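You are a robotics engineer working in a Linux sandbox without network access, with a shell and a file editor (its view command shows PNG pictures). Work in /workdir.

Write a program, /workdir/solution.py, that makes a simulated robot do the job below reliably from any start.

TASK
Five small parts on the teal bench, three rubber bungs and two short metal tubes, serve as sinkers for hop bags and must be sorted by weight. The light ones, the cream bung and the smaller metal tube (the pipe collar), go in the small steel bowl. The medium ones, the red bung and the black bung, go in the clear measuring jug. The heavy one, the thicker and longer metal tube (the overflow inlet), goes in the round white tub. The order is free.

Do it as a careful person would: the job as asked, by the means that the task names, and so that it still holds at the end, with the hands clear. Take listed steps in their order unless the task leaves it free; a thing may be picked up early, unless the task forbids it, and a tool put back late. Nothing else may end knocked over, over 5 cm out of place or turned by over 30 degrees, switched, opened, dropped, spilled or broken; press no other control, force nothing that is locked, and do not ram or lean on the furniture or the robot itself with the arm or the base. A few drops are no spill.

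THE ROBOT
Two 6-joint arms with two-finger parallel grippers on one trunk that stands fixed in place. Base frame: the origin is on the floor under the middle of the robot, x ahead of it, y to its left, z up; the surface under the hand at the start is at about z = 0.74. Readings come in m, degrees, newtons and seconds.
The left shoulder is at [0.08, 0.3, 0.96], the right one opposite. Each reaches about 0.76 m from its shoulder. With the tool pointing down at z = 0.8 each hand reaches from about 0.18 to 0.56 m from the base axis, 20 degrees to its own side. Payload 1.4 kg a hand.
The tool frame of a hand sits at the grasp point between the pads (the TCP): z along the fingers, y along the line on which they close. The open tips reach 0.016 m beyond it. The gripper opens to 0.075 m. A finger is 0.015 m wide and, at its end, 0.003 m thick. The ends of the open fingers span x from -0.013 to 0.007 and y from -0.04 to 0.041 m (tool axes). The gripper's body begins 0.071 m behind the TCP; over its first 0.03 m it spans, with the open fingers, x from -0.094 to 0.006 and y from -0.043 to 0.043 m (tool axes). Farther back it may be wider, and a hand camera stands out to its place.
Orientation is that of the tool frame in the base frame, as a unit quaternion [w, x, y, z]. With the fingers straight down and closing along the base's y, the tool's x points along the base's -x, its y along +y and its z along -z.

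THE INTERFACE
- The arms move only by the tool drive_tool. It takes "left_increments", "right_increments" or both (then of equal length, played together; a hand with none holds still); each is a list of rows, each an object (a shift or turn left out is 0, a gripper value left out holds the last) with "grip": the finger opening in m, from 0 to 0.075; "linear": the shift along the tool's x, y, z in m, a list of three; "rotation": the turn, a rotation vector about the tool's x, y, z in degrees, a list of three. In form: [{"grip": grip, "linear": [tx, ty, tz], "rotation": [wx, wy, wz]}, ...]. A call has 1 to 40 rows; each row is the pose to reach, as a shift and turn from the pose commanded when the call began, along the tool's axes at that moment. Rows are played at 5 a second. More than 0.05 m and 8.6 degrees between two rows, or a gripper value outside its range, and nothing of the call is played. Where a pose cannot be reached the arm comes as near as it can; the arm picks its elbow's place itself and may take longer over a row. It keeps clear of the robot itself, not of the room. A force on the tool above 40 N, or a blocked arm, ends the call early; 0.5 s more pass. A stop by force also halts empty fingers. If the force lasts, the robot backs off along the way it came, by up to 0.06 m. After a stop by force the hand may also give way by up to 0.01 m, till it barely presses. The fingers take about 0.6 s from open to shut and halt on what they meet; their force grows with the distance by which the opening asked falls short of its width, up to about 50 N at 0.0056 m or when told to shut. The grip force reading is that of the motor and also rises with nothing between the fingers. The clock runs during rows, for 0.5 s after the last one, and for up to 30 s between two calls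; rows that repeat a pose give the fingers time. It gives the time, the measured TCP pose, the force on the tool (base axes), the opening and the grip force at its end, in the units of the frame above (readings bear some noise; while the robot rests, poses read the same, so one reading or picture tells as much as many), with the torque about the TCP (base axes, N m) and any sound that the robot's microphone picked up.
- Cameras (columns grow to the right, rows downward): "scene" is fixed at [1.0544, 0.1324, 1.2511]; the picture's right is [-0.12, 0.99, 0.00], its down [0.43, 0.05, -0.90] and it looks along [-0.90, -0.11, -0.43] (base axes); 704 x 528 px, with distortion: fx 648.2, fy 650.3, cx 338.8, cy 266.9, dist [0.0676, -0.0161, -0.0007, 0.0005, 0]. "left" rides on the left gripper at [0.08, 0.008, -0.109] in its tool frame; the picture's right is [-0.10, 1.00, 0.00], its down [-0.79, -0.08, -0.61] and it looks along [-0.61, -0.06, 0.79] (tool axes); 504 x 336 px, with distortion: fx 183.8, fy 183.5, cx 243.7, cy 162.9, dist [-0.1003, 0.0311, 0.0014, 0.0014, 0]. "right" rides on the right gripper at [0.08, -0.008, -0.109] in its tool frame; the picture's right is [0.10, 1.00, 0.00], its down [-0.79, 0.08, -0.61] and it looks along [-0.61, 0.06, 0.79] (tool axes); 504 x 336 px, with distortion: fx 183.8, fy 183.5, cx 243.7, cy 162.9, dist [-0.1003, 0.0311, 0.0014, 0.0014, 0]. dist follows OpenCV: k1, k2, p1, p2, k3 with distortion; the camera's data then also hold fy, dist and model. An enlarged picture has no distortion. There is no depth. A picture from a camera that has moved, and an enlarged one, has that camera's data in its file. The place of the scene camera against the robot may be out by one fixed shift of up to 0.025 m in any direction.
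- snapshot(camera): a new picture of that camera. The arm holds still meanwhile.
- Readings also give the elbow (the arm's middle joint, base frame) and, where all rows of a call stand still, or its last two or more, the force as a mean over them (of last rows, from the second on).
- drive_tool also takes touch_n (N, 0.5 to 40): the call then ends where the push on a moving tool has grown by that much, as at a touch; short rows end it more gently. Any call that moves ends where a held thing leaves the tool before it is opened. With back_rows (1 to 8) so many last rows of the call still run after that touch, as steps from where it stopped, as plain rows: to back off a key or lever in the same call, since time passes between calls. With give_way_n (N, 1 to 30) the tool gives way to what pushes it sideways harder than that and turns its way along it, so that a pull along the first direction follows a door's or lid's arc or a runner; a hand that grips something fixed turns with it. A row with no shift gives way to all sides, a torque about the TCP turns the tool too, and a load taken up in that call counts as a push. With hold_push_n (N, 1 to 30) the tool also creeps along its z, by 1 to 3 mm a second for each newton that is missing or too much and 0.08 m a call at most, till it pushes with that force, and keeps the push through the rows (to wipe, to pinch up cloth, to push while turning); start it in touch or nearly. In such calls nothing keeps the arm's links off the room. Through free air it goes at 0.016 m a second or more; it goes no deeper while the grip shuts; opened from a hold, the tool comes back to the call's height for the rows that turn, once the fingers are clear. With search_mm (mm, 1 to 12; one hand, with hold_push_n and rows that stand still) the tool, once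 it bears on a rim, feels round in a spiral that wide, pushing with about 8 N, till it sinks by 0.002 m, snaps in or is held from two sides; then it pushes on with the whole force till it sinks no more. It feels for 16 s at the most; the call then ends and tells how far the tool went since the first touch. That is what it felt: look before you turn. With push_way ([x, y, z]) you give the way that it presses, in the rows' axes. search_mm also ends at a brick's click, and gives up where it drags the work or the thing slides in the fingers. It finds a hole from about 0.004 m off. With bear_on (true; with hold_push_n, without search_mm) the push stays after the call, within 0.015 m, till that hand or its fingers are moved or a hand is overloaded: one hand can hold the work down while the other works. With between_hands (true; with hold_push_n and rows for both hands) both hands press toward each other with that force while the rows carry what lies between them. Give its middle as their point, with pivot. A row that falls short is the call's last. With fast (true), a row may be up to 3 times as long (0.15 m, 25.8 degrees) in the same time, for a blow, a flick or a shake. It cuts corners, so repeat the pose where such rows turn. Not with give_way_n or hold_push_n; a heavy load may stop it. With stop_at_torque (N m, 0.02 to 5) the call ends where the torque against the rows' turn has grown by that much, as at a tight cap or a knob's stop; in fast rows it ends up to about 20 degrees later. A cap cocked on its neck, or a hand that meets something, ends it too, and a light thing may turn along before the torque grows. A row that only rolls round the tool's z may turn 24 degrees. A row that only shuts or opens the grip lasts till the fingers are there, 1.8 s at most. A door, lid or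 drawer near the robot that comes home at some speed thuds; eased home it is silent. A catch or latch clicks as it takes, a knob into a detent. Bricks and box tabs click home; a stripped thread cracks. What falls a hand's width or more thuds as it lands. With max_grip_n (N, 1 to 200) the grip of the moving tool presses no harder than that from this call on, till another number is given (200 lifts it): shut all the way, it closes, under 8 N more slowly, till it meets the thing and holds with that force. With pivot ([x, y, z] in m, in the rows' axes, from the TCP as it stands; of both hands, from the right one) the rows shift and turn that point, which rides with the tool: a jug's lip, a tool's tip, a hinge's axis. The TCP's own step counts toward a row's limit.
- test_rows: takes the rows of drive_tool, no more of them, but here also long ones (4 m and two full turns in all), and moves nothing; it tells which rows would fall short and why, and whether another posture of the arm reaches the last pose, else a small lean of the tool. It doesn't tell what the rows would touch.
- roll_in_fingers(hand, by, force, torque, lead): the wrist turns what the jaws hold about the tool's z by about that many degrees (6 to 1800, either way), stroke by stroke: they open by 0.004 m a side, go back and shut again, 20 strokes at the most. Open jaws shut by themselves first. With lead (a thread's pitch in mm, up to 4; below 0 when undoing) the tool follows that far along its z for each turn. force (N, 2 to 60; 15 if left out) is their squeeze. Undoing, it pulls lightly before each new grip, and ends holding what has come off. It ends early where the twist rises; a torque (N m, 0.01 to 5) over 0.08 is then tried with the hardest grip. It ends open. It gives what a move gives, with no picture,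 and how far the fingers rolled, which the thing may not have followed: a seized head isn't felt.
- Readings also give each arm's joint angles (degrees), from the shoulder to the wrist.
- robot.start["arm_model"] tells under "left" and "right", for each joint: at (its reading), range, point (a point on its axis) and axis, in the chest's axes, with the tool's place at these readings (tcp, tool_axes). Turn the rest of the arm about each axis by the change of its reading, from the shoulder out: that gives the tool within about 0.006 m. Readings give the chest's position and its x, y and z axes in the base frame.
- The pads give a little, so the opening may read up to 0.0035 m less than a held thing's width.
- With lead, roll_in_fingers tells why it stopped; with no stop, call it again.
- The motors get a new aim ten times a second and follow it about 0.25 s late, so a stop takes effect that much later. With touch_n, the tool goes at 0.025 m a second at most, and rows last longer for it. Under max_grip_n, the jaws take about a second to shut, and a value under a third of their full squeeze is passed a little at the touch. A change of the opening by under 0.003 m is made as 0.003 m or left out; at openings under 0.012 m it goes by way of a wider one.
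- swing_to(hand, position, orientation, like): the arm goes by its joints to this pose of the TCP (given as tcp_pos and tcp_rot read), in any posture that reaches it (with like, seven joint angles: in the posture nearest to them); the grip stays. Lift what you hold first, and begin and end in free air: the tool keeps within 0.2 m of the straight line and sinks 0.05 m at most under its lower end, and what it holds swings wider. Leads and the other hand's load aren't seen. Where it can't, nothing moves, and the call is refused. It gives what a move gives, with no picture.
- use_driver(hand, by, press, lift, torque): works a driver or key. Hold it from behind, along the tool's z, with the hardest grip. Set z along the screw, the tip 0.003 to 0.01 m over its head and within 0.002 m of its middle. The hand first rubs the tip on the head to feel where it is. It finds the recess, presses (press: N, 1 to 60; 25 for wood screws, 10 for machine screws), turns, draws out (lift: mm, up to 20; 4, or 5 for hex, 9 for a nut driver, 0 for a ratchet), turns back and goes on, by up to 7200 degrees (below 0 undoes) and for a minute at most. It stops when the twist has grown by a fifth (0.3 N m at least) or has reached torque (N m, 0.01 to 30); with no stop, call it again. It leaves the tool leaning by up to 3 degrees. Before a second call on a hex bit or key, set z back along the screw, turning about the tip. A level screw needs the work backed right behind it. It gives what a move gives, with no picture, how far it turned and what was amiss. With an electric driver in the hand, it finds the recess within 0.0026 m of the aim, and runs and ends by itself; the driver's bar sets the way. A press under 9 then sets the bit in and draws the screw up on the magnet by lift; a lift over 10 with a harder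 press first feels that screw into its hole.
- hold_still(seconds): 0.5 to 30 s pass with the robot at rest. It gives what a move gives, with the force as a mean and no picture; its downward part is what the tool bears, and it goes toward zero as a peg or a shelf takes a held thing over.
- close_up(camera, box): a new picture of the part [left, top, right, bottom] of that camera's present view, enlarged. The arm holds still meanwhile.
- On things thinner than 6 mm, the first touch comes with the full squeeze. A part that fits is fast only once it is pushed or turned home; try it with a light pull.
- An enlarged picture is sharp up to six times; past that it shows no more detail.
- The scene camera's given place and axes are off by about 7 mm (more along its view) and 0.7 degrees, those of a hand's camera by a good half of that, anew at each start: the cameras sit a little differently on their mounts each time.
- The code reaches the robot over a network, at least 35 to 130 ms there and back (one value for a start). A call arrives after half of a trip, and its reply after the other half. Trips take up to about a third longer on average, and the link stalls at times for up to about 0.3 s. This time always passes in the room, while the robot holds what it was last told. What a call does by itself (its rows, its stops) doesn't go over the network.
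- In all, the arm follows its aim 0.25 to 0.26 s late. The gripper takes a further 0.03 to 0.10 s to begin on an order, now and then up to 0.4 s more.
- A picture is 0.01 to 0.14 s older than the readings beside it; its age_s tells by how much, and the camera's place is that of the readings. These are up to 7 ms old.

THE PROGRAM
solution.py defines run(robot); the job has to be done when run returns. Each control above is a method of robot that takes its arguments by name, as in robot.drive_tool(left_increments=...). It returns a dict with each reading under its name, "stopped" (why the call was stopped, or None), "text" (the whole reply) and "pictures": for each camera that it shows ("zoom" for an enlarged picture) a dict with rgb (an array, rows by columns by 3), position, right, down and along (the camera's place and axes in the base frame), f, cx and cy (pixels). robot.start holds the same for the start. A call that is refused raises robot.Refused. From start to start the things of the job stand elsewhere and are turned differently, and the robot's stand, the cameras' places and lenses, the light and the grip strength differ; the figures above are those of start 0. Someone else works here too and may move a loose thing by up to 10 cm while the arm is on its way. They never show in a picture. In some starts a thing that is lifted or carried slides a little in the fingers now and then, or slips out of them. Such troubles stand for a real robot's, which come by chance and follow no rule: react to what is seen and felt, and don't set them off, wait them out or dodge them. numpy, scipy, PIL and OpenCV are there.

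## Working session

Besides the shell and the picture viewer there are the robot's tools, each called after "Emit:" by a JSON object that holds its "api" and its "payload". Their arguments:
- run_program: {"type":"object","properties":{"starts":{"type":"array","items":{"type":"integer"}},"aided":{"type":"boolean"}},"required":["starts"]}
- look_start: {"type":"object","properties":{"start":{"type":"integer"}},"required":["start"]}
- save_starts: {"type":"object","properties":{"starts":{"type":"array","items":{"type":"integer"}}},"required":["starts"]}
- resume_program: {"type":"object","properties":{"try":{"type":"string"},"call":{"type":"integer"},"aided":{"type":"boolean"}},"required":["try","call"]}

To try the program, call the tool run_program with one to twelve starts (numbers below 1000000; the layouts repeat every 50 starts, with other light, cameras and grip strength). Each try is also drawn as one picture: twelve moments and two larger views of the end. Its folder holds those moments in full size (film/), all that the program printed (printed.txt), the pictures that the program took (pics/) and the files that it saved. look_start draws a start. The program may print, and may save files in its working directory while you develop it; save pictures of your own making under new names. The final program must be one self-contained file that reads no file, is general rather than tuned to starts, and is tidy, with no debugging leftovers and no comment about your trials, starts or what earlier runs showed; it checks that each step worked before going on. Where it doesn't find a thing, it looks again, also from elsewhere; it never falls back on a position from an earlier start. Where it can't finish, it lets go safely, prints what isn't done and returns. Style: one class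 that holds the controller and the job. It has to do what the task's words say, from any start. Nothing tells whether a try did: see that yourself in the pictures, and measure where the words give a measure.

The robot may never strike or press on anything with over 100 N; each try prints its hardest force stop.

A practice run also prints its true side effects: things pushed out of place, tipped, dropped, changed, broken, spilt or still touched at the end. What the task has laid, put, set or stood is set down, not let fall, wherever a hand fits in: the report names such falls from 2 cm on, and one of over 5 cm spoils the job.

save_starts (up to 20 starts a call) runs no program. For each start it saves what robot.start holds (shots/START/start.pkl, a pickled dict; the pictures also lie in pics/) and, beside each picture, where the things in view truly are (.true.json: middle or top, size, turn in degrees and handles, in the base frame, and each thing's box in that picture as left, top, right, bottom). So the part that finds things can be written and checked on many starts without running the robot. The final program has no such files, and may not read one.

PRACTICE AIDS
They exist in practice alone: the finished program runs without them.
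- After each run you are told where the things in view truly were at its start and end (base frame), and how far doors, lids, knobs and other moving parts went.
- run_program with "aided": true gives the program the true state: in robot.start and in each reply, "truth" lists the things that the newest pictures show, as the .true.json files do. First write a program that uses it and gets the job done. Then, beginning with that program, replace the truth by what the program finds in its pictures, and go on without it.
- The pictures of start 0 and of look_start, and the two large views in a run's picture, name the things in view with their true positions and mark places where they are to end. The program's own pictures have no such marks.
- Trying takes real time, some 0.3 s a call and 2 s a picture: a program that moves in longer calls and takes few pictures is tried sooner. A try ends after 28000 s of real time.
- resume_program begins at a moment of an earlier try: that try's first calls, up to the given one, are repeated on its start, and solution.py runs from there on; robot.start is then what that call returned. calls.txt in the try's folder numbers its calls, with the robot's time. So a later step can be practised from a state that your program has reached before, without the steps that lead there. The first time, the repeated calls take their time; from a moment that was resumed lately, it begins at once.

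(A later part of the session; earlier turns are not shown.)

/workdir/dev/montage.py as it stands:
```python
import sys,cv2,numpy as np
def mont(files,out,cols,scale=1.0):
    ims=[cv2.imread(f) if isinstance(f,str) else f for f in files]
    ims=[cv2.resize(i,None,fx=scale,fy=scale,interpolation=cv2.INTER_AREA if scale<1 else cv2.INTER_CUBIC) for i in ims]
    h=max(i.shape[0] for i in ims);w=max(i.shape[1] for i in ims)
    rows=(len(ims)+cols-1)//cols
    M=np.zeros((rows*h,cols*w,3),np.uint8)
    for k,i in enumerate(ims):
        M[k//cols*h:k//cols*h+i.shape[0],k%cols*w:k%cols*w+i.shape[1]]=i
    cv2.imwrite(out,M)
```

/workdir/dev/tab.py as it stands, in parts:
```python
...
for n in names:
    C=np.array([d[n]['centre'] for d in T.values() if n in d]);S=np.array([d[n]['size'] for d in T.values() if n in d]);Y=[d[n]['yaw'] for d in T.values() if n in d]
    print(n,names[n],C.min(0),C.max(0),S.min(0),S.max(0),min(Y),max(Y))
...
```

```bash
cd /workdir; sed -i "s/d\[n\]\['size'\] for/d[n].get('size',[0,0,0]) for/; s/Y=\[d\[n\]\['yaw'\]/Y=[d[n].get('yaw',0)/; s/np.array(\[d\[n\]\['centre'\] for/np.array([d[n].get('centre',[0,0,0]) for/" dev/tab.py; python3 dev/tab.py | tail -n +17
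```

```text
middle bench drawer 3 [ 0.4   -0.29   0.628] [ 0.45  -0.19   0.628] [0 0 0] [0 0 0] 0 0
left bench drawer 3 [0.4   0.16  0.628] [0.45  0.26  0.628] [0 0 0] [0 0 0] 0 0
lid-0.2 18 [ 0.625 -0.21   0.829] [ 0.725 -0.16   0.829] [0.061 0.06  0.015] [0.061 0.06  0.015] -83.0 -83.0
kitchen scale tare button 13 [ 0.714 -0.225  0.759] [ 0.814 -0.125  0.759] [0 0 0] [0 0 0] 0 0
grain bowl 5 [0.779 0.351 0.79 ] [0.829 0.351 0.79 ] [0.262 0.228 0.101] [0.262 0.228 0.101] -75.0 -75.0
crown cap-0.5 13 [ 0.69  -0.54   0.743] [ 0.74  -0.49   0.743] [0.033 0.033 0.007] [0.033 0.033 0.007] -90.0 -90.0
lid-0.7 4 [ 0.6   -0.69   0.859] [ 0.6   -0.69   0.859] [0.08  0.079 0.015] [0.08  0.079 0.015] -102.0 -102.0
crown cap-0.6 9 [ 0.64  -0.6    0.743] [ 0.74  -0.55   0.743] [0.033 0.033 0.007] [0.033 0.033 0.007] -90.0 -90.0
crown cap-0.4 2 [ 0.69  -0.44   0.743] [ 0.74  -0.44   0.743] [0.033 0.033 0.007] [0.033 0.033 0.007] -90.0 -90.0
0 bung36(0.327,0.199,122) bung42(0.197,-0.086,-31) bung48(0.272,0.108,48) pipe c(0.310,0.270,-90) overfl(0.300,-0.140,-90) weighi(0.445,0.331,-166) measur(0.523,0.073,100) grist (0.478,-0.131,-169)
1 bung36(0.354,0.027,31) bung42(0.323,-0.137,-56) bung48(0.421,-0.066,79) pipe c(0.410,0.170,-90) overfl(0.400,-0.240,-90) weighi(0.515,0.280,-92) measur(0.586,-0.045,67) grist (0.538,-0.355,99)
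2 bung36(0.385,0.095,164) bung42(0.395,-0.130,-79) bung48(0.295,-0.078,74) pipe c(0.310,0.220,-90) overfl(0.300,-0.190,-90) weighi(0.441,0.352,132) measur(0.474,-0.013,179) grist (0.447,-0.301,-4)
3 bung36(0.257,0.236,122) bung42(0.351,-0.011,69) bung48(0.304,0.088,32) pipe c(0.360,0.270,-90) overfl(0.350,-0.140,-90) weighi(0.490,0.269,-66) measur(0.573,0.037,84) grist (0.520,-0.150,-90)
4 bung36(0.429,0.101,155) bung42(0.240,-0.131,-109) bung48(0.244,-0.001,13) pipe c(0.360,0.220,-90) overfl(0.350,-0.190,-90) weighi(0.438,0.339,39) measur(0.565,0.057,-101) grist (0.473,-0.309,93)
5 bung36(0.409,0.043,159) bung42(0.318,-0.156,177) bung48(0.434,-0.122,48) pipe c(0.410,0.170,-90) overfl(0.400,-0.240,-90) weighi(0.587,0.228,162) measur(0.583,-0.077,8) grist (0.546,-0.284,104)
6 bung36(0.274,0.115,-37) bung42(0.190,-0.084,100) bung48(0.307,-0.049,54) pipe c(0.310,0.270,-90) overfl(0.300,-0.140,-90) weighi(0.408,0.407,-96) measur(0.488,0.082,-18) grist (0.471,-0.114,17)
7 bung36(0.354,0.178,-170) bung42(0.312,-0.071,-84) bung48(0.340,0.091,-6) pipe c(0.410,0.220,-90) overfl(0.400,-0.190,-90) weighi(0.635,0.288,156) measur(0.592,0.022,-63) grist (0.561,-0.217,-95)
8 bung36(0.427,0.132,144) bung42(0.348,0.012,3) bung48(0.233,0.100,93) pipe c(0.360,0.270,-90) overfl(0.350,-0.140,-90) weighi(0.486,0.377,-109) measur(0.575,0.060,0) grist (0.504,-0.142,-116)
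9 bung36(0.337,0.142,-136) bung42(0.315,-0.079,147) bung48(0.249,0.020,159) pipe c(0.360,0.270,-90) overfl(0.350,-0.140,-90) weighi(0.568,0.324,109) measur(0.514,0.097,60) grist (0.531,-0.122,98)
10 bung36(0.360,0.167,96) bung42(0.407,-0.087,-83) bung48(0.440,0.129,39) pipe c(0.360,0.220,-90) overfl(0.350,-0.190,-90) weighi(0.532,0.324,-111) measur(0.524,-0.025,-86) grist (0.514,-0.210,1)
11 bung36? bung42(0.221,-0.074,116) bung48(0.254,0.014,-171) pipe c(0.310,0.270,-90) overfl(0.300,-0.140,-90) weighi(0.462,0.295,86) measur(0.411,0.107,56) grist (0.488,-0.133,93)
12 bung36(0.253,0.147,162) bung42(0.313,-0.114,106) bung48(0.429,0.064,-98) pipe c(0.360,0.220,-90) overfl(0.350,-0.190,-90) weighi(0.470,0.241,101) measur(0.556,0.057,-78) grist (0.519,-0.229,-92)
13 bung36(0.304,0.211,74) bung42(0.429,0.032,40) bung48(0.431,0.126,95) pipe c(0.360,0.270,-90) overfl(0.350,-0.140,-90) weighi(0.460,0.392,0) measur(0.599,0.115,91) grist (0.514,-0.117,98)
14 bung36(0.358,0.106,13) bung42(0.315,-0.121,134) bung48(0.396,-0.059,-110) pipe c(0.360,0.220,-90) overfl(0.350,-0.190,-90) weighi(0.560,0.189,-84) measur(0.564,-0.026,172) grist (0.492,-0.237,-78)
15 bung36(0.270,0.202,148) bung42(0.453,0.017,83) bung48(0.338,0.047,30) pipe c(0.360,0.270,-90) overfl(0.350,-0.140,-90) weighi(0.524,0.366,161) measur(0.549,0.156,-162) grist (0.493,-0.199,-99)
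16 bung36(0.360,0.149,-32) bung42(0.391,-0.085,172) bung48(0.322,0.039,27) pipe c(0.360,0.220,-90) overfl(0.350,-0.190,-90) weighi(0.553,0.321,130) measur(0.524,0.033,-119) grist (0.526,-0.186,-103)
17 bung36(0.318,0.152,92) bung42(0.343,-0.076,-4) bung48(0.299,0.031,143) pipe c(0.410,0.270,-90) overfl(0.400,-0.140,-90) weighi(0.623,0.373,-155) measur(0.597,0.062,71) grist (0.551,-0.192,-80)
18 bung36(0.442,0.201,151) bung42(0.334,-0.074,137) bung48(0.323,0.135,143) pipe c(0.410,0.270,-90) overfl(0.400,-0.140,-90) weighi(0.554,0.282,-102) measur(0.594,0.055,-81) grist (0.558,-0.165,-90)
19 bung36(0.320,0.018,-127) bung42(0.275,-0.233,-91) bung48(0.294,-0.088,-151) pipe c(0.360,0.170,-90) overfl(0.350,-0.240,-90) weighi(0.530,0.135,-113) measur(0.499,-0.056,32) grist (0.476,-0.372,82)
20 bung36(0.355,0.094,21) bung42(0.292,-0.060,58) bung48(0.367,-0.039,-127) pipe c(0.410,0.220,-90) overfl(0.400,-0.190,-90) weighi(0.576,0.360,-15) measur(0.579,0.057,111) grist (0.555,-0.228,88)
21 bung36(0.420,0.222,34) bung42(0.251,-0.011,-160) bung48(0.382,0.144,-20) pipe c(0.360,0.220,-90) overfl(0.350,-0.190,-90) weighi(0.539,0.279,-172) measur(0.574,0.049,75) grist (0.520,-0.155,-81)
22 bung36(0.453,0.198,169) bung42(0.287,0.024,-135) bung48(0.440,0.040,-56) pipe c(0.360,0.270,-90) overfl(0.350,-0.140,-90) weighi(0.426,0.364,101) measur(0.560,0.143,-94) grist (0.497,-0.174,-98)
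23 bung36(0.322,0.142,-106) bung42(0.438,-0.023,49) bung48(0.459,0.111,140) pipe c(0.410,0.270,-90) overfl(0.400,-0.140,-90) weighi(0.603,0.305,-4) measur(0.620,0.097,67) grist (0.502,-0.262,8)
24 bung36(0.401,0.128,-129) bung42(0.387,-0.030,-114) bung48(0.480,0.006,104) pipe c(0.410,0.220,-90) overfl(0.400,-0.190,-90) weighi(0.583,0.182,-106) measur(0.618,0.014,4) grist (0.555,-0.170,82)
25 bung36(0.300,0.145,-96) bung42(0.254,-0.053,145) bung48(0.252,0.048,77) pipe c(0.310,0.220,-90) overfl(0.300,-0.190,-90) weighi(0.474,0.161,92) measur(0.496,0.004,-7) grist (0.476,-0.185,16)
26 bung36(0.419,0.093,-104) bung42(0.436,-0.115,-176) bung48(0.402,0.008,26) pipe c(0.410,0.220,-90) overfl(0.400,-0.190,-90) weighi(0.638,0.359,172) measur(0.610,0.033,15) grist (0.543,-0.242,-167)
27 bung36(0.234,0.152,68) bung42(0.290,-0.013,-169) bung48(0.421,0.036,65) pipe c(0.360,0.220,-90) overfl(0.350,-0.190,-90) weighi(0.491,0.286,44) measur(0.565,0.069,180) grist (0.506,-0.214,172)
28 bung36(0.253,0.067,-74) bung42(0.274,-0.147,-174) bung48(0.342,-0.042,-122) pipe c(0.360,0.220,-90) overfl(0.350,-0.190,-90) weighi(0.554,0.303,-141) measur(0.537,0.021,-59) grist (0.450,-0.318,102)
29 bung36(0.441,0.128,77) bung42(0.328,-0.114,-81) bung48(0.410,-0.073,149) pipe c(0.410,0.220,-90) overfl(0.400,-0.190,-90) weighi(0.617,0.208,7) measur(0.586,0.026,-38) grist (0.541,-0.307,79)
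0 [0.3988, 0.2971, 0.8852] [0.3971, -0.2971, 0.8841] [-0.0, -0.0001, 0.96] [1.0544 0.1324 1.2511] 648.2 183.8 (336, 504, 3) (528, 704, 3)
1 [0.3981, 0.3035, 0.8852] [0.3989, -0.3031, 0.885] [-0.0001, 0.0, 0.96] [-0.0108 -0.8241  1.2061] 639.4 183.8 (336, 504, 3) (528, 704, 3)
2 [0.3966, 0.3007, 0.885] [0.3971, -0.3029, 0.8844] [-0.0003, 0.0, 0.9598] [ 1.461 -0.044  1.422] 708.2 183.8 (336, 504, 3) (528, 704, 3)
3 [0.3977, 0.2997, 0.8851] [0.398, -0.2971, 0.8842] [0.0001, 0.0, 0.9601] [ 0.0984 -0.6873  1.1911] 669.2 183.8 (336, 504, 3) (528, 704, 3)
4 [0.3994, 0.2997, 0.8852] [0.3975, -0.2998, 0.8841] [0.0001, -0.0001, 0.9598] [0.8972 0.662  1.2007] 683.6 183.8 (336, 504, 3) (528, 704, 3)
5 [0.3994, 0.3026, 0.8851] [0.3995, -0.3005, 0.8845] [0.0, 0.0002, 0.9601] [0.9553 0.9994 1.215 ] 708.2 183.8 (336, 504, 3) (528, 704, 3)
6 [0.3974, 0.3034, 0.8852] [0.3973, -0.2971, 0.8842] [0.0, -0.0002, 0.9601] [0.2865 0.9347 1.0981] 671.6 183.8 (336, 504, 3) (528, 704, 3)
7 [0.3934, 0.3, 0.8906] [0.3969, -0.3016, 0.8841] [-0.0001, -0.0002, 0.96] [1.1857 0.0491 1.2637] 612.7 183.8 (336, 504, 3) (528, 704, 3)
8 [0.3976, 0.301, 0.8853] [0.3974, -0.3031, 0.8845] [-0.0, -0.0, 0.9598] [1.001  0.5012 1.274 ] 642.8 183.8 (336, 504, 3) (528, 704, 3)
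9 [0.3941, 0.298, 0.8919] [0.3988, -0.3031, 0.8843] [-0.0, -0.0, 0.96] [0.067  0.7968 1.2407] 610.2 183.8 (336, 504, 3) (528, 704, 3)
10 [0.3979, 0.2972, 0.8848] [0.3981, -0.3033, 0.8845] [0.0002, -0.0001, 0.9601] [0.8525 0.6861 1.2095] 608.6 183.8 (336, 504, 3) (528, 704, 3)
11 [0.3972, 0.3007, 0.8852] [0.3976, -0.302, 0.8845] [-0.0001, -0.0001, 0.9601] [ 0.9702 -0.28    1.2533] 655.0 183.8 (336, 504, 3) (528, 704, 3)
12 [0.3992, 0.3006, 0.8856] [0.397, -0.2995, 0.885] [0.0, 0.0002, 0.96] [ 0.9732 -0.4726  1.2412] 630.8 183.8 (336, 504, 3) (528, 704, 3)
13 [0.3971, 0.2991, 0.8851] [0.3979, -0.3002, 0.8845] [0.0001, 0.0001, 0.9601] [1.2018 0.8116 1.3819] 708.2 183.8 (336, 504, 3) (528, 704, 3)
14 [0.3976, 0.3005, 0.8855] [0.3976, -0.3024, 0.8847] [-0.0001, -0.0001, 0.96] [1.1444 0.8394 1.1331] 708.2 183.8 (336, 504, 3) (528, 704, 3)
15 [0.3967, 0.2998, 0.8861] [0.3983, -0.2977, 0.8848] [-0.0, 0.0, 0.9599] [1.1253 0.2873 1.2853] 623.1 183.8 (336, 504, 3) (528, 704, 3)
16 [0.3992, 0.2972, 0.8843] [0.394, -0.3027, 0.8841] [-0.0002, -0.0, 0.9601] [-0.0312  0.7808  1.1829] 708.2 183.8 (336, 504, 3) (528, 704, 3)
17 [0.3981, 0.3008, 0.8855] [0.3984, -0.3031, 0.8847] [0.0, -0.0001, 0.9602] [1.1984 0.0849 1.2592] 564.4 183.8 (336, 504, 3) (528, 704, 3)
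18 [0.3971, 0.2996, 0.8851] [0.3974, -0.303, 0.8843] [-0.0001, -0.0, 0.9599] [1.0802 0.3048 1.2364] 632.9 183.8 (336, 504, 3) (528, 704, 3)
19 [0.3975, 0.3028, 0.8854] [0.3976, -0.3004, 0.8846] [0.0001, 0.0001, 0.96] [ 0.0482 -0.9099  1.0999] 641.9 183.8 (336, 504, 3) (528, 704, 3)
20 [0.3996, 0.2979, 0.8897] [0.3984, -0.2992, 0.884] [-0.0001, -0.0002, 0.9601] [1.0822 0.4608 1.2944] 619.0 183.8 (336, 504, 3) (528, 704, 3)
21 [0.3969, 0.3029, 0.8857] [0.3978, -0.3031, 0.8848] [-0.0, 0.0, 0.9599] [0.9218 0.5482 1.1631] 610.1 183.8 (336, 504, 3) (528, 704, 3)
22 [0.3974, 0.3027, 0.8845] [0.3985, -0.299, 0.884] [-0.0, -0.0001, 0.96] [ 1.0181 -0.8331  1.3528] 708.2 183.8 (336, 504, 3) (528, 704, 3)
23 [0.3966, 0.299, 0.8864] [0.398, -0.3, 0.8853] [-0.0, -0.0001, 0.9599] [0.86   0.6854 1.1697] 593.8 183.8 (336, 504, 3) (528, 704, 3)
24 [0.397, 0.2994, 0.8859] [0.3992, -0.2996, 0.8847] [-0.0, 0.0, 0.96] [0.6995 0.7104 1.1105] 657.7 183.8 (336, 504, 3) (528, 704, 3)
25 [0.3939, 0.3005, 0.8918] [0.3945, -0.3027, 0.8844] [0.0, -0.0001, 0.96] [1.0719 0.1625 1.1909] 655.3 183.8 (336, 504, 3) (528, 704, 3)
26 [0.3975, 0.2983, 0.8857] [0.3975, -0.2997, 0.8841] [0.0001, -0.0002, 0.96] [ 0.6983 -0.7196  1.2593] 581.5 183.8 (336, 504, 3) (528, 704, 3)
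27 [0.3975, 0.3027, 0.8856] [0.3974, -0.3009, 0.8845] [-0.0002, -0.0001, 0.9599] [ 1.0243 -0.3699  1.2743] 652.1 183.8 (336, 504, 3) (528, 704, 3)
28 [0.398, 0.2969, 0.8856] [0.3969, -0.3009, 0.8845] [-0.0, -0.0001, 0.9599] [ 1.4112 -0.4599  1.3487] 708.2 183.8 (336, 504, 3) (528, 704, 3)
29 [0.3986, 0.2996, 0.8854] [0.3972, -0.2999, 0.8844] [0.0003, 0.0002, 0.9599] [1.1191 0.2424 1.297 ] 614.6 183.8 (336, 504, 3) (528, 704, 3)
```

```bash
cd /workdir; cat > solution.py <<'E'
import numpy as np, pickle
from scipy.spatial.transform import Rotation as Ro
def R_of(q): return Ro.from_quat([q[1],q[2],q[3],q[0]]).as_matrix()
DOWN=np.array([[-1,0,0],[0,1,0],[0,0,-1.]])
def run(robot):
    log=[]
    st={'r':robot.start}
    def rec(tag,r):
        log.append((tag,r)); 
        if 'left_tcp_pos' in r: st['r']=r
        return r
    def move(h,p,R,grip=None):
        r=st['r']; p0=np.array(r[h+'_tcp_pos']);R0=R_of(r[h+'_tcp_rot'])
        d=R0.T@(np.array(p)-p0); w=Ro.from_matrix(R0.T@R).as_rotvec(degrees=True)
        n=int(max(1,np.ceil(np.linalg.norm(d)/0.03),np.ceil(np.linalg.norm(w)/8)))
        rows=[{'linear':list(d*(i+1)/n),'rotation':list(w*(i+1)/n)} for i in range(n)]
        if grip is not None:
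            for x in rows:x['grip']=grip
        r=rec('move',robot.drive_tool(**{h+'_increments':rows}))
        print('target',p,'got',r[h+'_tcp_pos'],np.round(Ro.from_matrix(R.T@R_of(r[h+'_tcp_rot'])).as_rotvec(degrees=True),1),r['stopped'],list(r['pictures']) if 'pictures' in r else None)
        return r
    def zoom_at(p,half):
        c=robot.start['pictures']['scene']
        d=np.array(p)-c['position'];z=d@c['along']
        u=c['cx']+c['f']*(d@c['right'])/z;v=c['cy']+c['f']*(d@c['down'])/z;s=c['f']*half/z
        r=rec('zoom',robot.close_up(camera='scene',box=[int(max(0,u-s)),int(max(0,v-s)),int(min(703,u+s)),int(min(527,v+s))]))
        return r
    rec('start',robot.start)
    P=[0.35,0.3,0.92]
    r=move('left',P,DOWN)
    print(r['text']);print(r.keys())
    r=zoom_at([0.37,0.3,1.0],0.13)
    print(r['text']);print(r.keys(),{k:(v if k!='rgb' else v.shape) for k,v in r['pictures']['zoom'].items()})
    for yaw in (45,90):
        move('left',P,Ro.from_euler('z',yaw,degrees=True).as_matrix()@DOWN)
        zoom_at([0.35,0.32,1.0],0.13)
    move('left',P,Ro.from_euler('z',90,degrees=True).as_matrix()@DOWN,0.045)
    zoom_at([0.35,0.32,1.0],0.13)
    move('left',P,DOWN,0.045)
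    zoom_at([0.37,0.3,1.0],0.13)
    move('left',P,Ro.from_euler('z',-90,degrees=True).as_matrix()@DOWN,0.045)
    zoom_at([0.35,0.28,1.0],0.13)
    move('left',[0.3,0.1,0.92],DOWN,0.075)
    r=rec('snap',robot.snapshot(camera='left'));print(r['text'])
    r=rec('zoom',robot.close_up(camera='left',box=[0,0,504,336]));print(r['text'],{k:(v if k!='rgb' else v.shape) for k,v in r['pictures']['zoom'].items()})
    r=rec('zoom',robot.close_up(camera='left',box=[100,0,400,200]));print(r['text'],{k:(v if k!='rgb' else v.shape) for k,v in r['pictures']['zoom'].items()})
    r=robot.test_rows(left_increments=[{'linear':[-0.2,0,0]},{'linear':[-0.4,0,0]},{'linear':[-0.6,0,0]}]);print(r)
    pickle.dump(log,open('log.pkl','wb'))
E
```

```text
(no output)
```

Emit:
{"api": "run_program", "payload": {"starts": [6], "aided": true}}

```text
start 6: the program ran to its end; ended at 16 s after 17 calls; force stops 0; side effects: none; picture: runs/003_start6/film.png
truly, at the start (base frame, m): pipe collar middle [0.31, 0.27, 0.749], turned -90.0 degrees; weighing bowl middle [0.408, 0.407, 0.763], turned -96.0 degrees; rubber bung middle [0.274, 0.115, 0.754], turned -37.0 degrees; rubber bung middle [0.19, -0.084, 0.754], turned 100.0 degrees; measuring jug middle [0.488, 0.082, 0.812], turned -18.0 degrees; rubber bung middle [0.307, -0.049, 0.754], turned 54.0 degrees; overflow inlet middle [0.3, -0.14, 0.753], turned -90.0 degrees; grist tub middle [0.471, -0.114, 0.783], turned 17.0 degrees; yeast glass middle [0.595, -0.31, 0.79], turned -90.0 degrees; teaspoon middle [0.47, -0.47, 0.747], turned -85.0 degrees; lid middle [0.625, -0.11, 0.829], turned -83.0 degrees; hop jar middle [0.625, -0.11, 0.786], turned -83.0 degrees; grain scoop middle [0.665, 0.13, 0.761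], turned -87.0 degrees; lid middle [0.55, -0.64, 0.859], turned -102.0 degrees; kitchen scale tare button middle [0.714, -0.125, 0.759], slid to -0.0 (shut 0.0, open 0.002); malt jar middle [0.55, -0.64, 0.801], turned -102.0 degrees
truly, at the end (base frame, m): pipe collar middle [0.31, 0.27, 0.749], turned -90.0 degrees; weighing bowl middle [0.408, 0.407, 0.763], turned -96.0 degrees; rubber bung middle [0.274, 0.115, 0.754], turned -37.0 degrees; rubber bung middle [0.19, -0.084, 0.754], turned 100.0 degrees; measuring jug middle [0.488, 0.082, 0.812], turned -18.0 degrees; rubber bung middle [0.307, -0.049, 0.754], turned 54.0 degrees; overflow inlet middle [0.3, -0.14, 0.753], turned -90.0 degrees; grist tub middle [0.471, -0.114, 0.783], turned 17.0 degrees; yeast glass middle [0.595, -0.31, 0.79], turned -90.0 degrees; teaspoon middle [0.47, -0.47, 0.747], turned -85.0 degrees; lid middle [0.625, -0.11, 0.829], turned -83.0 degrees; hop jar middle [0.625, -0.11, 0.786], turned -83.0 degrees; crown cap middle [0.64, -0.44, 0.743], turned -90.0 degrees; crown cap middle [0.64, -0.5, 0.743], turned -90.0 degrees; lid middle [0.55, -0.64, 0.859], turned -102.0 degrees; kitchen scale tare button middle [0.714, -0.125, 0.759], slid to -0.0 (shut 0.0, open 0.002)
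truly, parts that move: kitchen scale tare button slides from 0 (shut) to 2 (open) mm: -0 at the start, -0 to -0 on the way, -0 at the end
oulder); short by 0.036 m and 0.0 degrees; no clear posture reaches the last pose from here)', 'truth': [{'name': 'pipe collar', 'centre': [0.31, 0.27, 0.749], 'size': [0.018, 0.017, 0.045], 'yaw': -90.0, 'tilt': 90, 'foot_top_z': [0.736, 0.761]}, {'name': 'weighing bowl', 'centre': [0.408, 0.407, 0.763], 'size': [0.12, 0.117, 0.046], 'yaw': -96.0, 'tilt': 0, 'foot_top_z': [0.74, 0.786]}, {'name': 'rubber bung', 'centre': [0.274, 0.115, 0.754], 'size': [0.036, 0.036, 0.028], 'yaw': -37.0, 'tilt': 0, 'foot_top_z': [0.74, 0.768]}, {'name': 'rubber bung', 'centre': [0.19, -0.084, 0.754], 'size': [0.042, 0.042, 0.028], 'yaw': 100.0, 'tilt': 0, 'foot_top_z': [0.74, 0.768]}, {'name': 'measuring jug', 'centre': [0.488, 0.082, 0.812], 'size': [0.173, 0.12, 0.145], 'yaw': -18.0, 'tilt': 0, 'foot_top_z': [0.74, 0.885], 'handles': [[0.565, 0.057, 0.82]]}, {'name': 'rubber bung', 'centre': [0.307, -0.049, 0.754], 'size': [0.048, 0.048, 0.028], 'yaw': 54.0, 'tilt': 0, 'foot_top_z': [0.74, 0.768]}, {'name': 'overflow inlet', 'centre': [0.3, -0.14, 0.753], 'size': [0.027, 0.026, 0.075], 'yaw': -90.0, 'tilt': 90, 'foot_top_z': [0.735, 0.771]}, {'name': 'grist tub', 'centre': [0.471, -0.114, 0.783], 'size': [0.156, 0.152, 0.085], 'yaw': 17.0, 'tilt': 0, 'foot_top_z': [0.74, 0.825]}, {'name': 'yeast glass', 'centre': [0.595, -0.31, 0.79], 'size': [0.072, 0.07, 0.1], 'yaw': -90.0, 'tilt': 0, 'foot_top_z': [0.74, 0.84]}, {'name': 'teaspoon', 'centre': [0.47, -0.47, 0.747], 'size': [0.14, 0.029, 0.014], 'yaw': -85.0, 'tilt': 0, 'foot_top_z': [0.74, 0.754], 'handles': [[0.468, -0.451, 0.747]]}, {'name': 'lid', 'centre': [0.625, -0.11, 0.829], 'size': [0.061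, 0.06, 0.015], 'yaw': -83.0, 'tilt': 0, 'foot_top_z': [0.821, 0.836]}, {'name': 'hop jar', 'centre': [0.625, -0.11, 0.786], 'size': [0.066, 0.066, 0.093], 'yaw': -83.0, 'tilt': 0, 'foot_top_z': [0.74, 0.833]}, {'name': 'crown cap', 'centre': [0.64, -0.44, 0.743], 'size': [0.033, 0.033, 0.007], 'yaw': -90.0, 'tilt': 0, 'foot_top_z': [0.74, 0.747]}, {'name': 'crown cap', 'centre': [0.64, -0.5, 0.743], 'size': [0.033, 0.033, 0.007], 'yaw': -90.0, 'tilt': 0, 'foot_top_z': [0.74, 0.747]}, {'name': 'lid', 'centre': [0.55, -0.64, 0.859], 'size': [0.08, 0.079, 0.015], 'yaw': -102.0, 'tilt': 0, 'foot_top_z': [0.851, 0.866]}, {'name': 'kitchen scale tare button', 'centre': [0.714, -0.125, 0.759], 'handles': [[0.714, -0.125, 0.761]], 'moves': 'slides', 'axis': [0.0, 0.0, -1.0], 'now': -0.0, 'shut_open': [0.0, 0.002]}], 'pictures': {}}
```

```bash
cd /workdir; ls -R runs/003_start6 | head -80; cut -c1-400 runs/003_start6/printed.txt; cat runs/003_start6/calls.txt | cut -c1-200
```

```text
runs/003_start6:
calls.txt
film
film.png
log.pkl
pics
printed.txt
solution.py

runs/003_start6/film:
00_0s.png
01_0s.png
02_6s.png
03_6s.png
04_6s.png
05_6s.png
06_12s.png
07_12s.png
08_12s.png
09_12s.png
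10_16s.png
11_16s.png

runs/003_start6/pics:
000_left.json
000_left.png
000_right.json
000_right.png
000_scene.json
000_scene.png
002_zoom.json
002_zoom.png
004_zoom.json
004_zoom.png
006_zoom.json
006_zoom.png
009_zoom.json
009_zoom.png
011_zoom.json
011_zoom.png
014_zoom.json
014_zoom.png
016_left.json
016_left.png
017_zoom.json
017_zoom.png
018_zoom.json
018_zoom.png
target [0.35, 0.3, 0.92] got [0.3534, 0.3025, 0.918] [-0.2  0.1  0. ] None []
clock: 1.0
left_tcp_pos: [0.3534, 0.3025, 0.918]
left_tcp_rot: [-0.001, 0.0, 1.0, 0.002]
left_force: [4.9, -0.1, 1.6]
left_moment: [0.03, -0.03, -0.01]
left_gripper_width: 0.075
left_gripper_force: 0.0
left_joint angles: [-0.3, 15.8, 0.0, 100.8, 63.5, 90.2, -0.3]
left_elbow: [0.1521, 0.3, 1.2141]
right_tcp_pos: [0.3973, -0.2968, 0.8842]
right_tcp_rot: [0.0, -0.005, 1.0, 0.004]
right_force: [0.4, 0.2, 0.2]
right_moment: [-0.02, 0.03, 0.01]
right_gripper_width: 0.075
right_gripper_force: 0.0
right_joint angles: [0.3, 26.8, 0.0, 93.3, 59.9, 89.6, -0.3]
right_elbow: [0.199, -0.2991, 1.196]
left joints allow a turn about the tool's z of: [120.0, -120.0]
chest position: [0.0, -0.0002, 0.9601]
chest axes: [[1.0, 0.0, 0.0], [0.0, 1.0, 0.0], [0.0, 0.0, 1.0]]
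dict_keys(['stopped', 'text', 'clock', 'left_tcp_pos', 'left_tcp_rot', 'left_force', 'left_moment', 'left_gripper_width', 'left_gripper_force', 'left_joint angles', 'left_elbow', 'right_tcp_pos', 'right_tcp_rot', 'right_force', 'right_moment', 'right_gripper_width', 'right_gripper_force', 'right_joint angles', 'right_elbow', "left joints allow a turn about the tool's z of", 'chest position', 'ches
1.93 times; it has an f, cx and cy of its own
dict_keys(['stopped', 'text', '1.93 times; it has an f, cx and cy of its own', 'truth', 'pictures']) {'position': array([0.2865, 0.9347, 1.0981]), 'right': array([-0.9997,  0.0239,  0.    ]), 'down': array([ 0.0066,  0.2768, -0.9609]), 'along': array([-0.023 , -0.9606, -0.2769]), 'f': 1294.2, 'cx': 552.9, 'cy': 426.5, 'age_s': 0.084, 'rgb': (525, 704, 3)}
target [0.35, 0.3, 0.92] got [0.3469, 0.2973, 0.9193] [0.  0.3 0.6] None []
target [0.35, 0.3, 0.92] got [0.3495, 0.2992, 0.9206] [ 0.   0.2 -0.2] None []
target [0.35, 0.3, 0.92] got [0.35, 0.3, 0.9207] [ 0.   0.2 -0.2] None []
target [0.35, 0.3, 0.92] got [0.3489, 0.3033, 0.9226] [-0.1 -0.3 -0.9] None []
target [0.35, 0.3, 0.92] got [0.3528, 0.2977, 0.9176] [ 0.5  0.2 -0.2] None []
target [0.3, 0.1, 0.92] got [0.2957, 0.1037, 0.9209] [ 0.3 -0.6  0.7] None []
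taken
0.92 times; it has an f, cx and cy of its own {'position': array([0.2145, 0.1133, 1.03  ]), 'right': array([ 0.109 ,  0.9941, -0.0049]), 'down': array([ 0.7796, -0.0824,  0.6209]), 'along': array([ 0.6168, -0.0715, -0.7839]), 'f': 169.0, 'cx': 246.2, 'cy': 161.1, 'age_s': 0.038, 'rgb': (332, 504, 3)}
1.52 times; it has an f, cx and cy of its own {'position': array([0.2145, 0.1133, 1.03  ]), 'right': array([ 0.109 ,  0.9941, -0.005 ]), 'down': array([ 0.7796, -0.0824,  0.6209]), 'along': array([ 0.6168, -0.0716, -0.7838]), 'f': 279.4, 'cx': 243.0, 'cy': 272.0, 'age_s': 0.027, 'rgb': (332, 504, 3)}
{'stopped': None, 'text': 'left hand would fall short: row 1, 2, 3 (row 1: joint 4 at its end (1 is at the shoulder); short by 0.036 m and 0.0 degrees; no clear posture reaches the last pose from here)', 'left hand would fall short': 'row 1, 2, 3 (row 1: joint 4 at its end (1 is at the shoulder); short by 0.036 m and 0.0 degrees; no clear posture reaches the last pose from here)', 'truth': [{'name
1 1.0 s drive_tool
2 1.1 s close_up
3 2.9 s drive_tool
4 3.0 s close_up
5 4.9 s drive_tool
6 5.0 s close_up
7 6.3 s drive_tool
8 6.4 s close_up
9 9.4 s drive_tool
10 9.5 s close_up
11 12.5 s drive_tool
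12 12.6 s close_up
13 15.6 s drive_tool
14 15.7 s snapshot
15 15.8 s close_up
16 15.8 s close_up
17 15.9 s test_rows
```

```bash
cd /workdir/dev; python3 -c "
from montage import *
d='../runs/003_start6/pics/'
mont([d+f'{i:03d}_zoom.png' for i in (2,4,6,9,11,14)],'m0.png',3,0.95)
mont([d+'016_left.png',d+'017_zoom.png',d+'018_zoom.png'],'m1.png',2,1.6)
"
```

```text
(no output)
```

View /workdir/dev/m0.png

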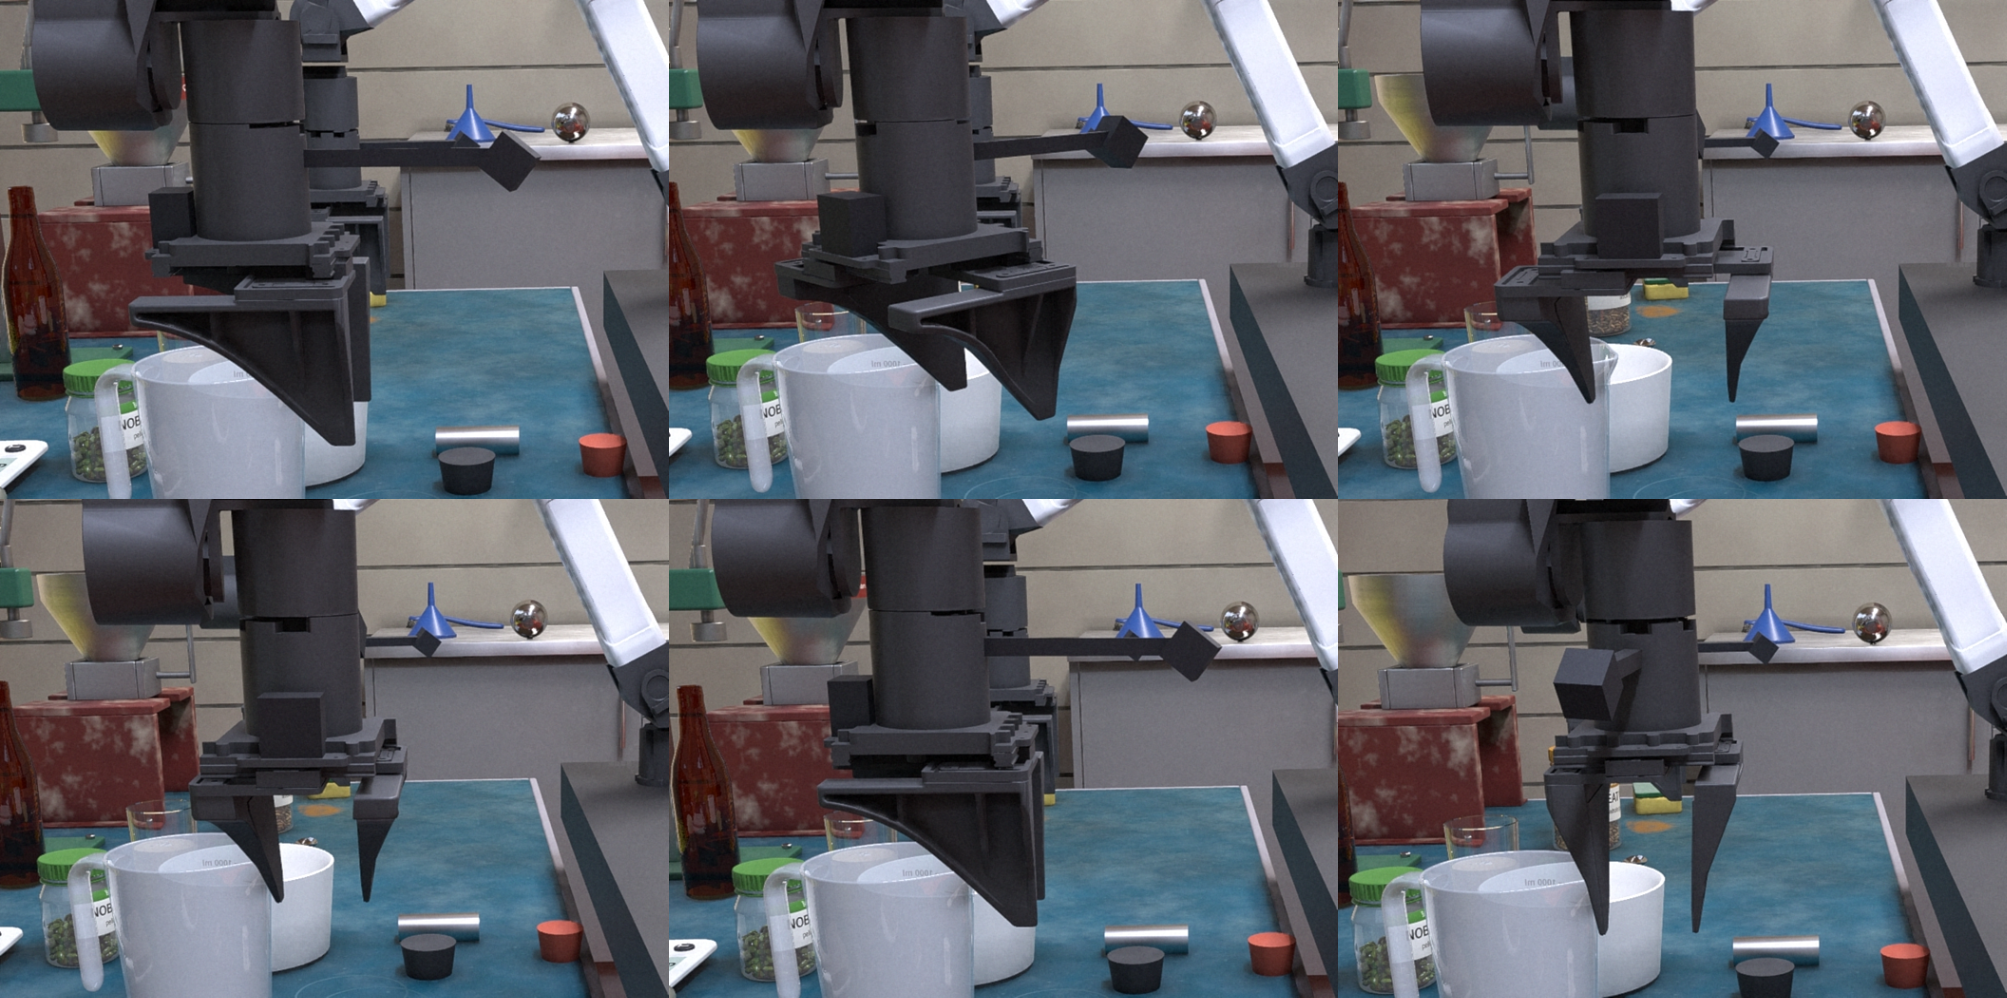

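View /workdir/dev/m1.png

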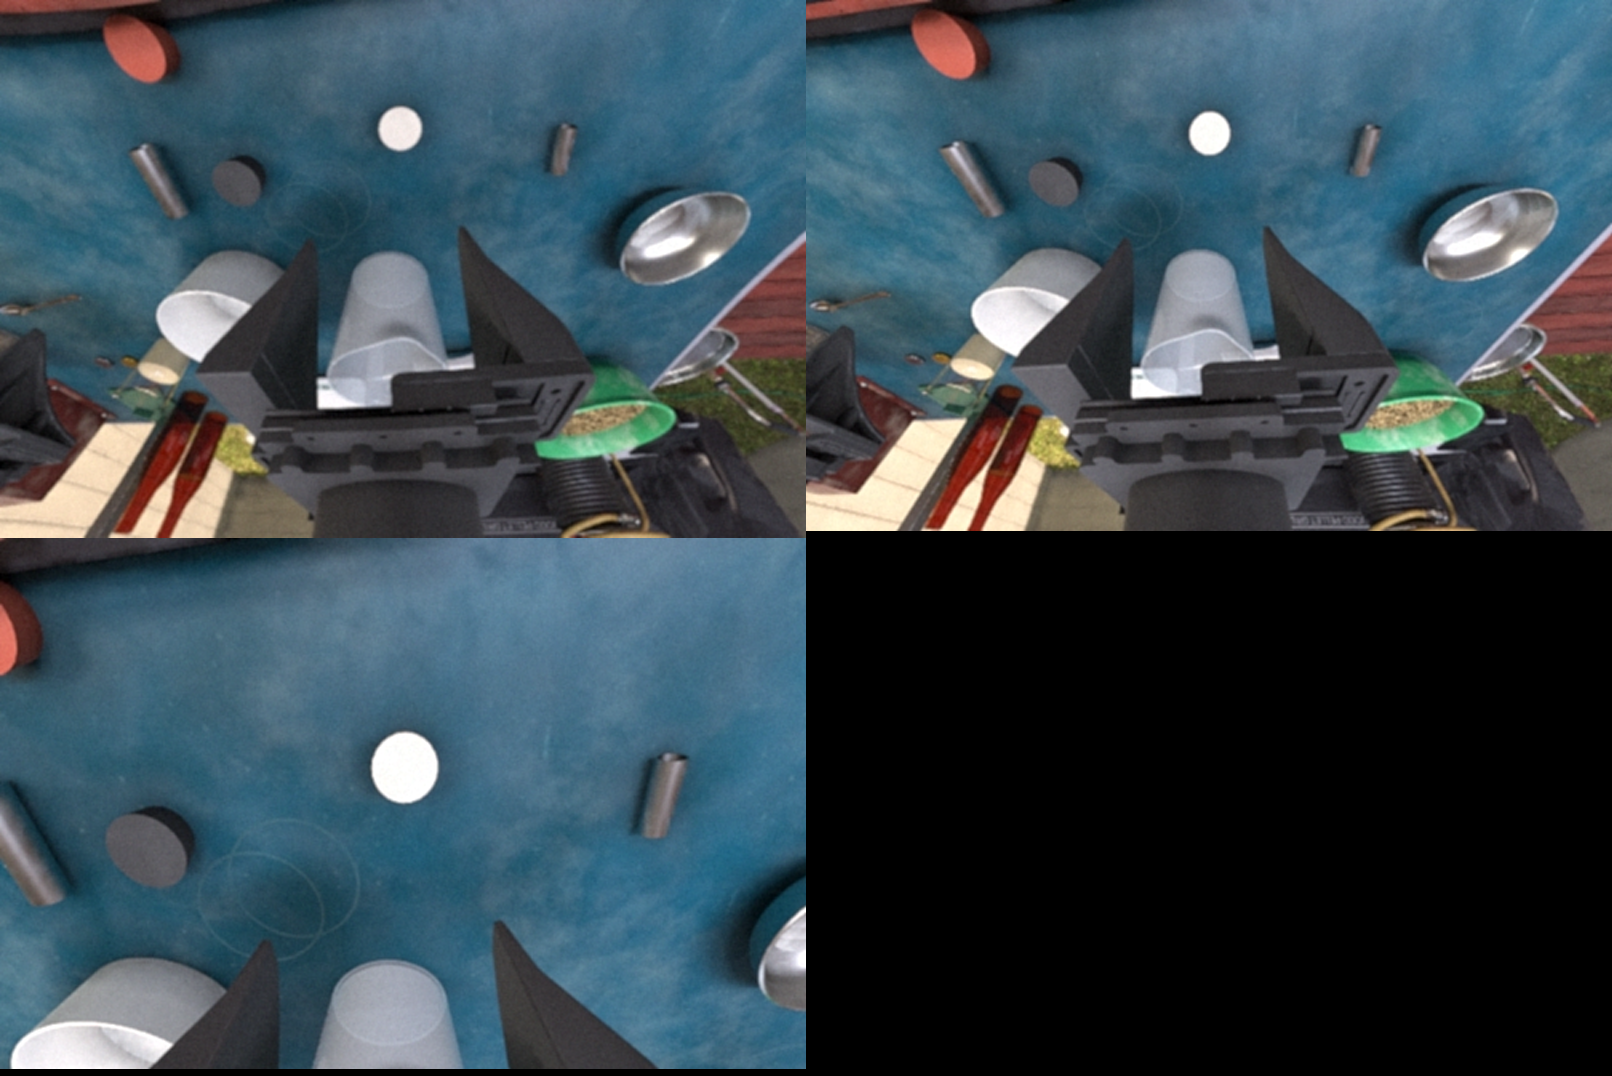

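```bash
cd /workdir/dev; cat > kin.py <<'E'
import numpy as np,pickle
from scipy.spatial.transform import Rotation as Ro
from scipy.optimize import least_squares
DOWN=np.array([[-1,0,0],[0,1,0],[0,0,-1.]])
def R_of(q): return Ro.from_quat([q[1],q[2],q[3],q[0]]).as_matrix()
def rot(v): return Ro.from_rotvec(v).as_matrix()
def orient(yaw,pitch=0,spin=0):
    return Ro.from_euler('ZYZ',[yaw,-pitch,spin],degrees=True).as_matrix()@DOWN
class Arm:
    def __init__(s,start,h):
        m=start['arm_model'][h];k=[0,1,3,4,5,6];s.k=k
        s.at=np.radians(np.array(m['at'])[k]);s.rng=np.radians(np.array(m['range'])[k])
        s.pt=np.array(m['point'])[k]+start['chest position'];s.ax=np.array(m['axis'])[k];s.ax/=np.linalg.norm(s.ax,axis=1)[:,None]
        s.tcp=np.array(m['tcp'])+start['chest position'];s.R=Ro.from_matrix(np.array(m['tool_axes']).T).as_matrix()
    def fk(s,q,full=False):
        R=np.eye(3);t=np.zeros(3);A=[];P=[]
        for i in range(6):
            A.append(R@s.ax[i]);P.append(R@s.pt[i]+t)
            Ri=rot(s.ax[i]*(q[i]-s.at[i]));t=t+R@(s.pt[i]-Ri@s.pt[i]);R=R@Ri
        if full: return R@s.tcp+t,R@s.R,np.array(A),np.array(P)
        return R@s.tcp+t,R@s.R
    def ik(s,p,R,q0=None):
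        q=s.at.copy() if q0 is None else q0.copy()
        for it in range(60):
            a,B,A,P=s.fk(q,True)
            e=np.r_[p-a,0.2*Ro.from_matrix(R@B.T).as_rotvec()]
            if np.linalg.norm(e)<1e-4:break
            J=np.c_[np.cross(A,a-P),0.2*A].T
            d=np.linalg.solve(J.T@J+1e-4*np.eye(6),J.T@e)
            d*=min(1,0.4/np.abs(d).max())
            q=np.clip(q+d,s.rng[:,0],s.rng[:,1])
        return q,np.linalg.norm(e)
E
python3 -c "
from kin import *
s=pickle.load(open('../shots/0/start.pkl','rb'));A=Arm(s,'left')
log=pickle.load(open('../runs/003_start6/log.pkl','rb'))
A6=Arm(log[0][1],'left')
for t,r in log:
    if 'left_tcp_pos' in r:
        p,R=A6.fk(np.radians(r['left_joint angles'])[A.k]);print(np.round((p-r['left_tcp_pos'])*1000,1),Ro.from_matrix(R@R_of(r['left_tcp_rot']).T).as_rotvec(degrees=True).round(2))
for pitch in (0,10,20,30,40,50):
  print('pitch',pitch)
  for z in (0.75,0.8,0.85,0.9,0.95,1.0,1.05):
    ok=[r for r in np.arange(0.1,0.8,0.01) if A.ik(np.array([0.06+r,0.3,z]),orient(0,pitch))[1]<1e-3]
    print('  z',z,np.round([min(ok),max(ok)],2) if ok else None)
"

```

```text
[ 0.3 -0.5  0.2] [-0.06 -0.08 -0.  ]
[-0.  -0.4 -0.1] [-0.03 -0.01 -0.  ]
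[-0.2 -0.5  0.4] [-0.03  0.01 -0.02]
[0.4 0.1 0.1] [ 0.06 -0.01 -0.07]
[-0.1 -0.2  0. ] [ 0.06 -0.01  0.03]
[-0.3 -0.5  0.4] [-0.01 -0.06 -0.02]
[ 0.4 -0.1  0.3] [ 0.01 -0.01 -0.07]
[-0.1 -0.3  0.2] [ 0.02 -0.06 -0.02]
pitch 0
  z 0.75 [0.1  0.49]
  z 0.8 [0.1  0.48]
  z 0.85 [0.1  0.47]
  z 0.9 [0.1  0.45]
  z 0.95 [0.1  0.41]
  z 1.0 [0.1  0.35]
  z 1.05 None
pitch 10
  z 0.75 [0.1  0.53]
  z 0.8 [0.1  0.52]
  z 0.85 [0.1  0.51]
  z 0.9 [0.1 0.5]
  z 0.95 [0.1  0.47]
  z 1.0 [0.1  0.43]
  z 1.05 [0.15 0.36]
pitch 20
  z 0.75 [0.14 0.57]
  z 0.8 [0.1  0.57]
  z 0.85 [0.1  0.56]
  z 0.9 [0.1  0.54]
  z 0.95 [0.1  0.52]
  z 1.0 [0.1  0.49]
  z 1.05 [0.1  0.45]
pitch 30
  z 0.75 [0.19 0.61]
  z 0.8 [0.15 0.61]
  z 0.85 [0.1 0.6]
  z 0.9 [0.1  0.59]
  z 0.95 [0.1  0.57]
  z 1.0 [0.1  0.54]
  z 1.05 [0.1 0.5]
pitch 40
  z 0.75 [0.23 0.65]
  z 0.8 [0.21 0.65]
  z 0.85 [0.12 0.64]
  z 0.9 [0.1  0.63]
  z 0.95 [0.1  0.61]
  z 1.0 [0.1  0.59]
  z 1.05 [0.1  0.56]
pitch 50
  z 0.75 [0.26 0.69]
  z 0.8 [0.26 0.69]
  z 0.85 [0.21 0.68]
  z 0.9 [0.14 0.67]
  z 0.95 [0.1  0.66]
  z 1.0 [0.1  0.64]
  z 1.05 [0.1  0.61]
```

```bash
cd /workdir/dev; cat > ctl.py <<'E'
from scipy.spatial.transform import Slerp
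class Ctl:
    def __init__(s,robot):
        s.robot=robot;s.r=robot.start;s.log=[('start',robot.start)]
        s.arm={h:Arm(robot.start,h) for h in('left','right')}
        s.cmd={h:s.pose(h) for h in s.arm}
    def pose(s,h): return np.array(s.r[h+'_tcp_pos']),R_of(s.r[h+'_tcp_rot'])
    def rec(s,tag,r):
        s.log.append((tag,r))
        if 'left_tcp_pos' in r: s.r=r
        return r
    def move(s,h,p,R,grip=None,step=0.035,**kw):
        p0,R0=s.cmd[h];p=np.array(p,float)
        d=R0.T@(p-p0); w=Ro.from_matrix(R0.T@R).as_rotvec(degrees=True)
        n=int(max(1,np.ceil(np.linalg.norm(d)/step),np.ceil(np.linalg.norm(w)/8)))
        rows=[{'linear':list(d*(i+1)/n),'rotation':list(w*(i+1)/n)} for i in range(n)]
        if grip is not None:
            for x in rows:x['grip']=grip
        r=s.rec(('move',h,p,R),s.robot.drive_tool(**{h+'_increments':rows},**kw))
        s.cmd[h]=(p,R)
        a,B=s.pose(h)
        print(h,'target',p.round(3),'err',((a-p)*1000).round(1),np.round(Ro.from_matrix(B@R.T).as_rotvec(degrees=True),1),r['stopped'],r[h+'_force'],r[h+'_gripper_width'],r[h+'_gripper_force'])
        if r['stopped']: s.cmd[h]=s.pose(h);print(r['text'])
        return r
    def grip(s,h,g,**kw):
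        return s.move(h,*s.cmd[h],g,**kw)
    def snap(s,c): return s.rec(('snap',c),s.robot.snapshot(camera=c))
    def zoom_at(s,p,half):
        c=s.robot.start['pictures']['scene']
        d=np.array(p)-c['position'];z=d@c['along']
        u=c['cx']+c['f']*(d@c['right'])/z;v=c['cy']+c['f']*(d@c['down'])/z;k=c['f']*half/z
        return s.rec(('zoom','scene'),s.robot.close_up(camera='scene',box=[int(max(0,u-k*4/3)),int(max(0,v-k)),int(min(703,u+k*4/3)),int(min(527,v+k))]))
    def save(s): pickle.dump(s.log,open('log.pkl','wb'))
    def az(s,h,p): return np.degrees(np.arctan2(p[1]-(0.3 if h=='left' else -0.3),p[0]-0.06))
def thing(robot,name,size=None):
    for t in robot.start['truth']:
        if t['name']==name and (size is None or abs(t['size'][0]-size)<0.002): return np.array(t['centre'])
E
cat > t1.py <<'E'
def run(robot):
    c=Ctl(robot);h='left'
    jug=thing(robot,'measuring jug')
    for h,size,zrel in (('left',0.048,0.92),('right',0.042,0.86)):
        b=thing(robot,'rubber bung',size)
        R=orient(c.az(h,b),25)
        c.move(h,[c.cmd[h][0][0]-0.08,c.cmd[h][0][1],0.95],c.cmd[h][1])
        c.move(h,[b[0],b[1],0.92],R);c.snap(h)
        c.move(h,[b[0],b[1],0.82],R);c.snap(h)
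        c.move(h,[b[0],b[1],0.766],R,step=0.015);c.snap(h);c.zoom_at(b,0.06)
        c.grip(h,0.0,max_grip_n=25);c.snap(h);c.zoom_at(b,0.06)
        c.move(h,[b[0],b[1],0.96],R);c.snap(h)
        R=orient(c.az(h,jug),35)
        c.move(h,[jug[0],jug[1],0.96],R);c.snap(h);c.zoom_at([jug[0],jug[1],0.88],0.13)
        c.move(h,[jug[0],jug[1],zrel],R,step=0.015);c.snap(h);c.zoom_at([jug[0],jug[1],0.88],0.13)
        c.grip(h,size+0.008);c.snap(h);c.zoom_at([jug[0],jug[1],0.88],0.13)
        c.move(h,[jug[0],jug[1],0.96],R);c.snap(h)
        c.move(h,[0.35,0.3 if h=='left' else -0.3,0.96],orient(0,0),0.075)
    c.save()
E
cat kin.py ctl.py t1.py > ../solution.py
```

```text
(no output)
```

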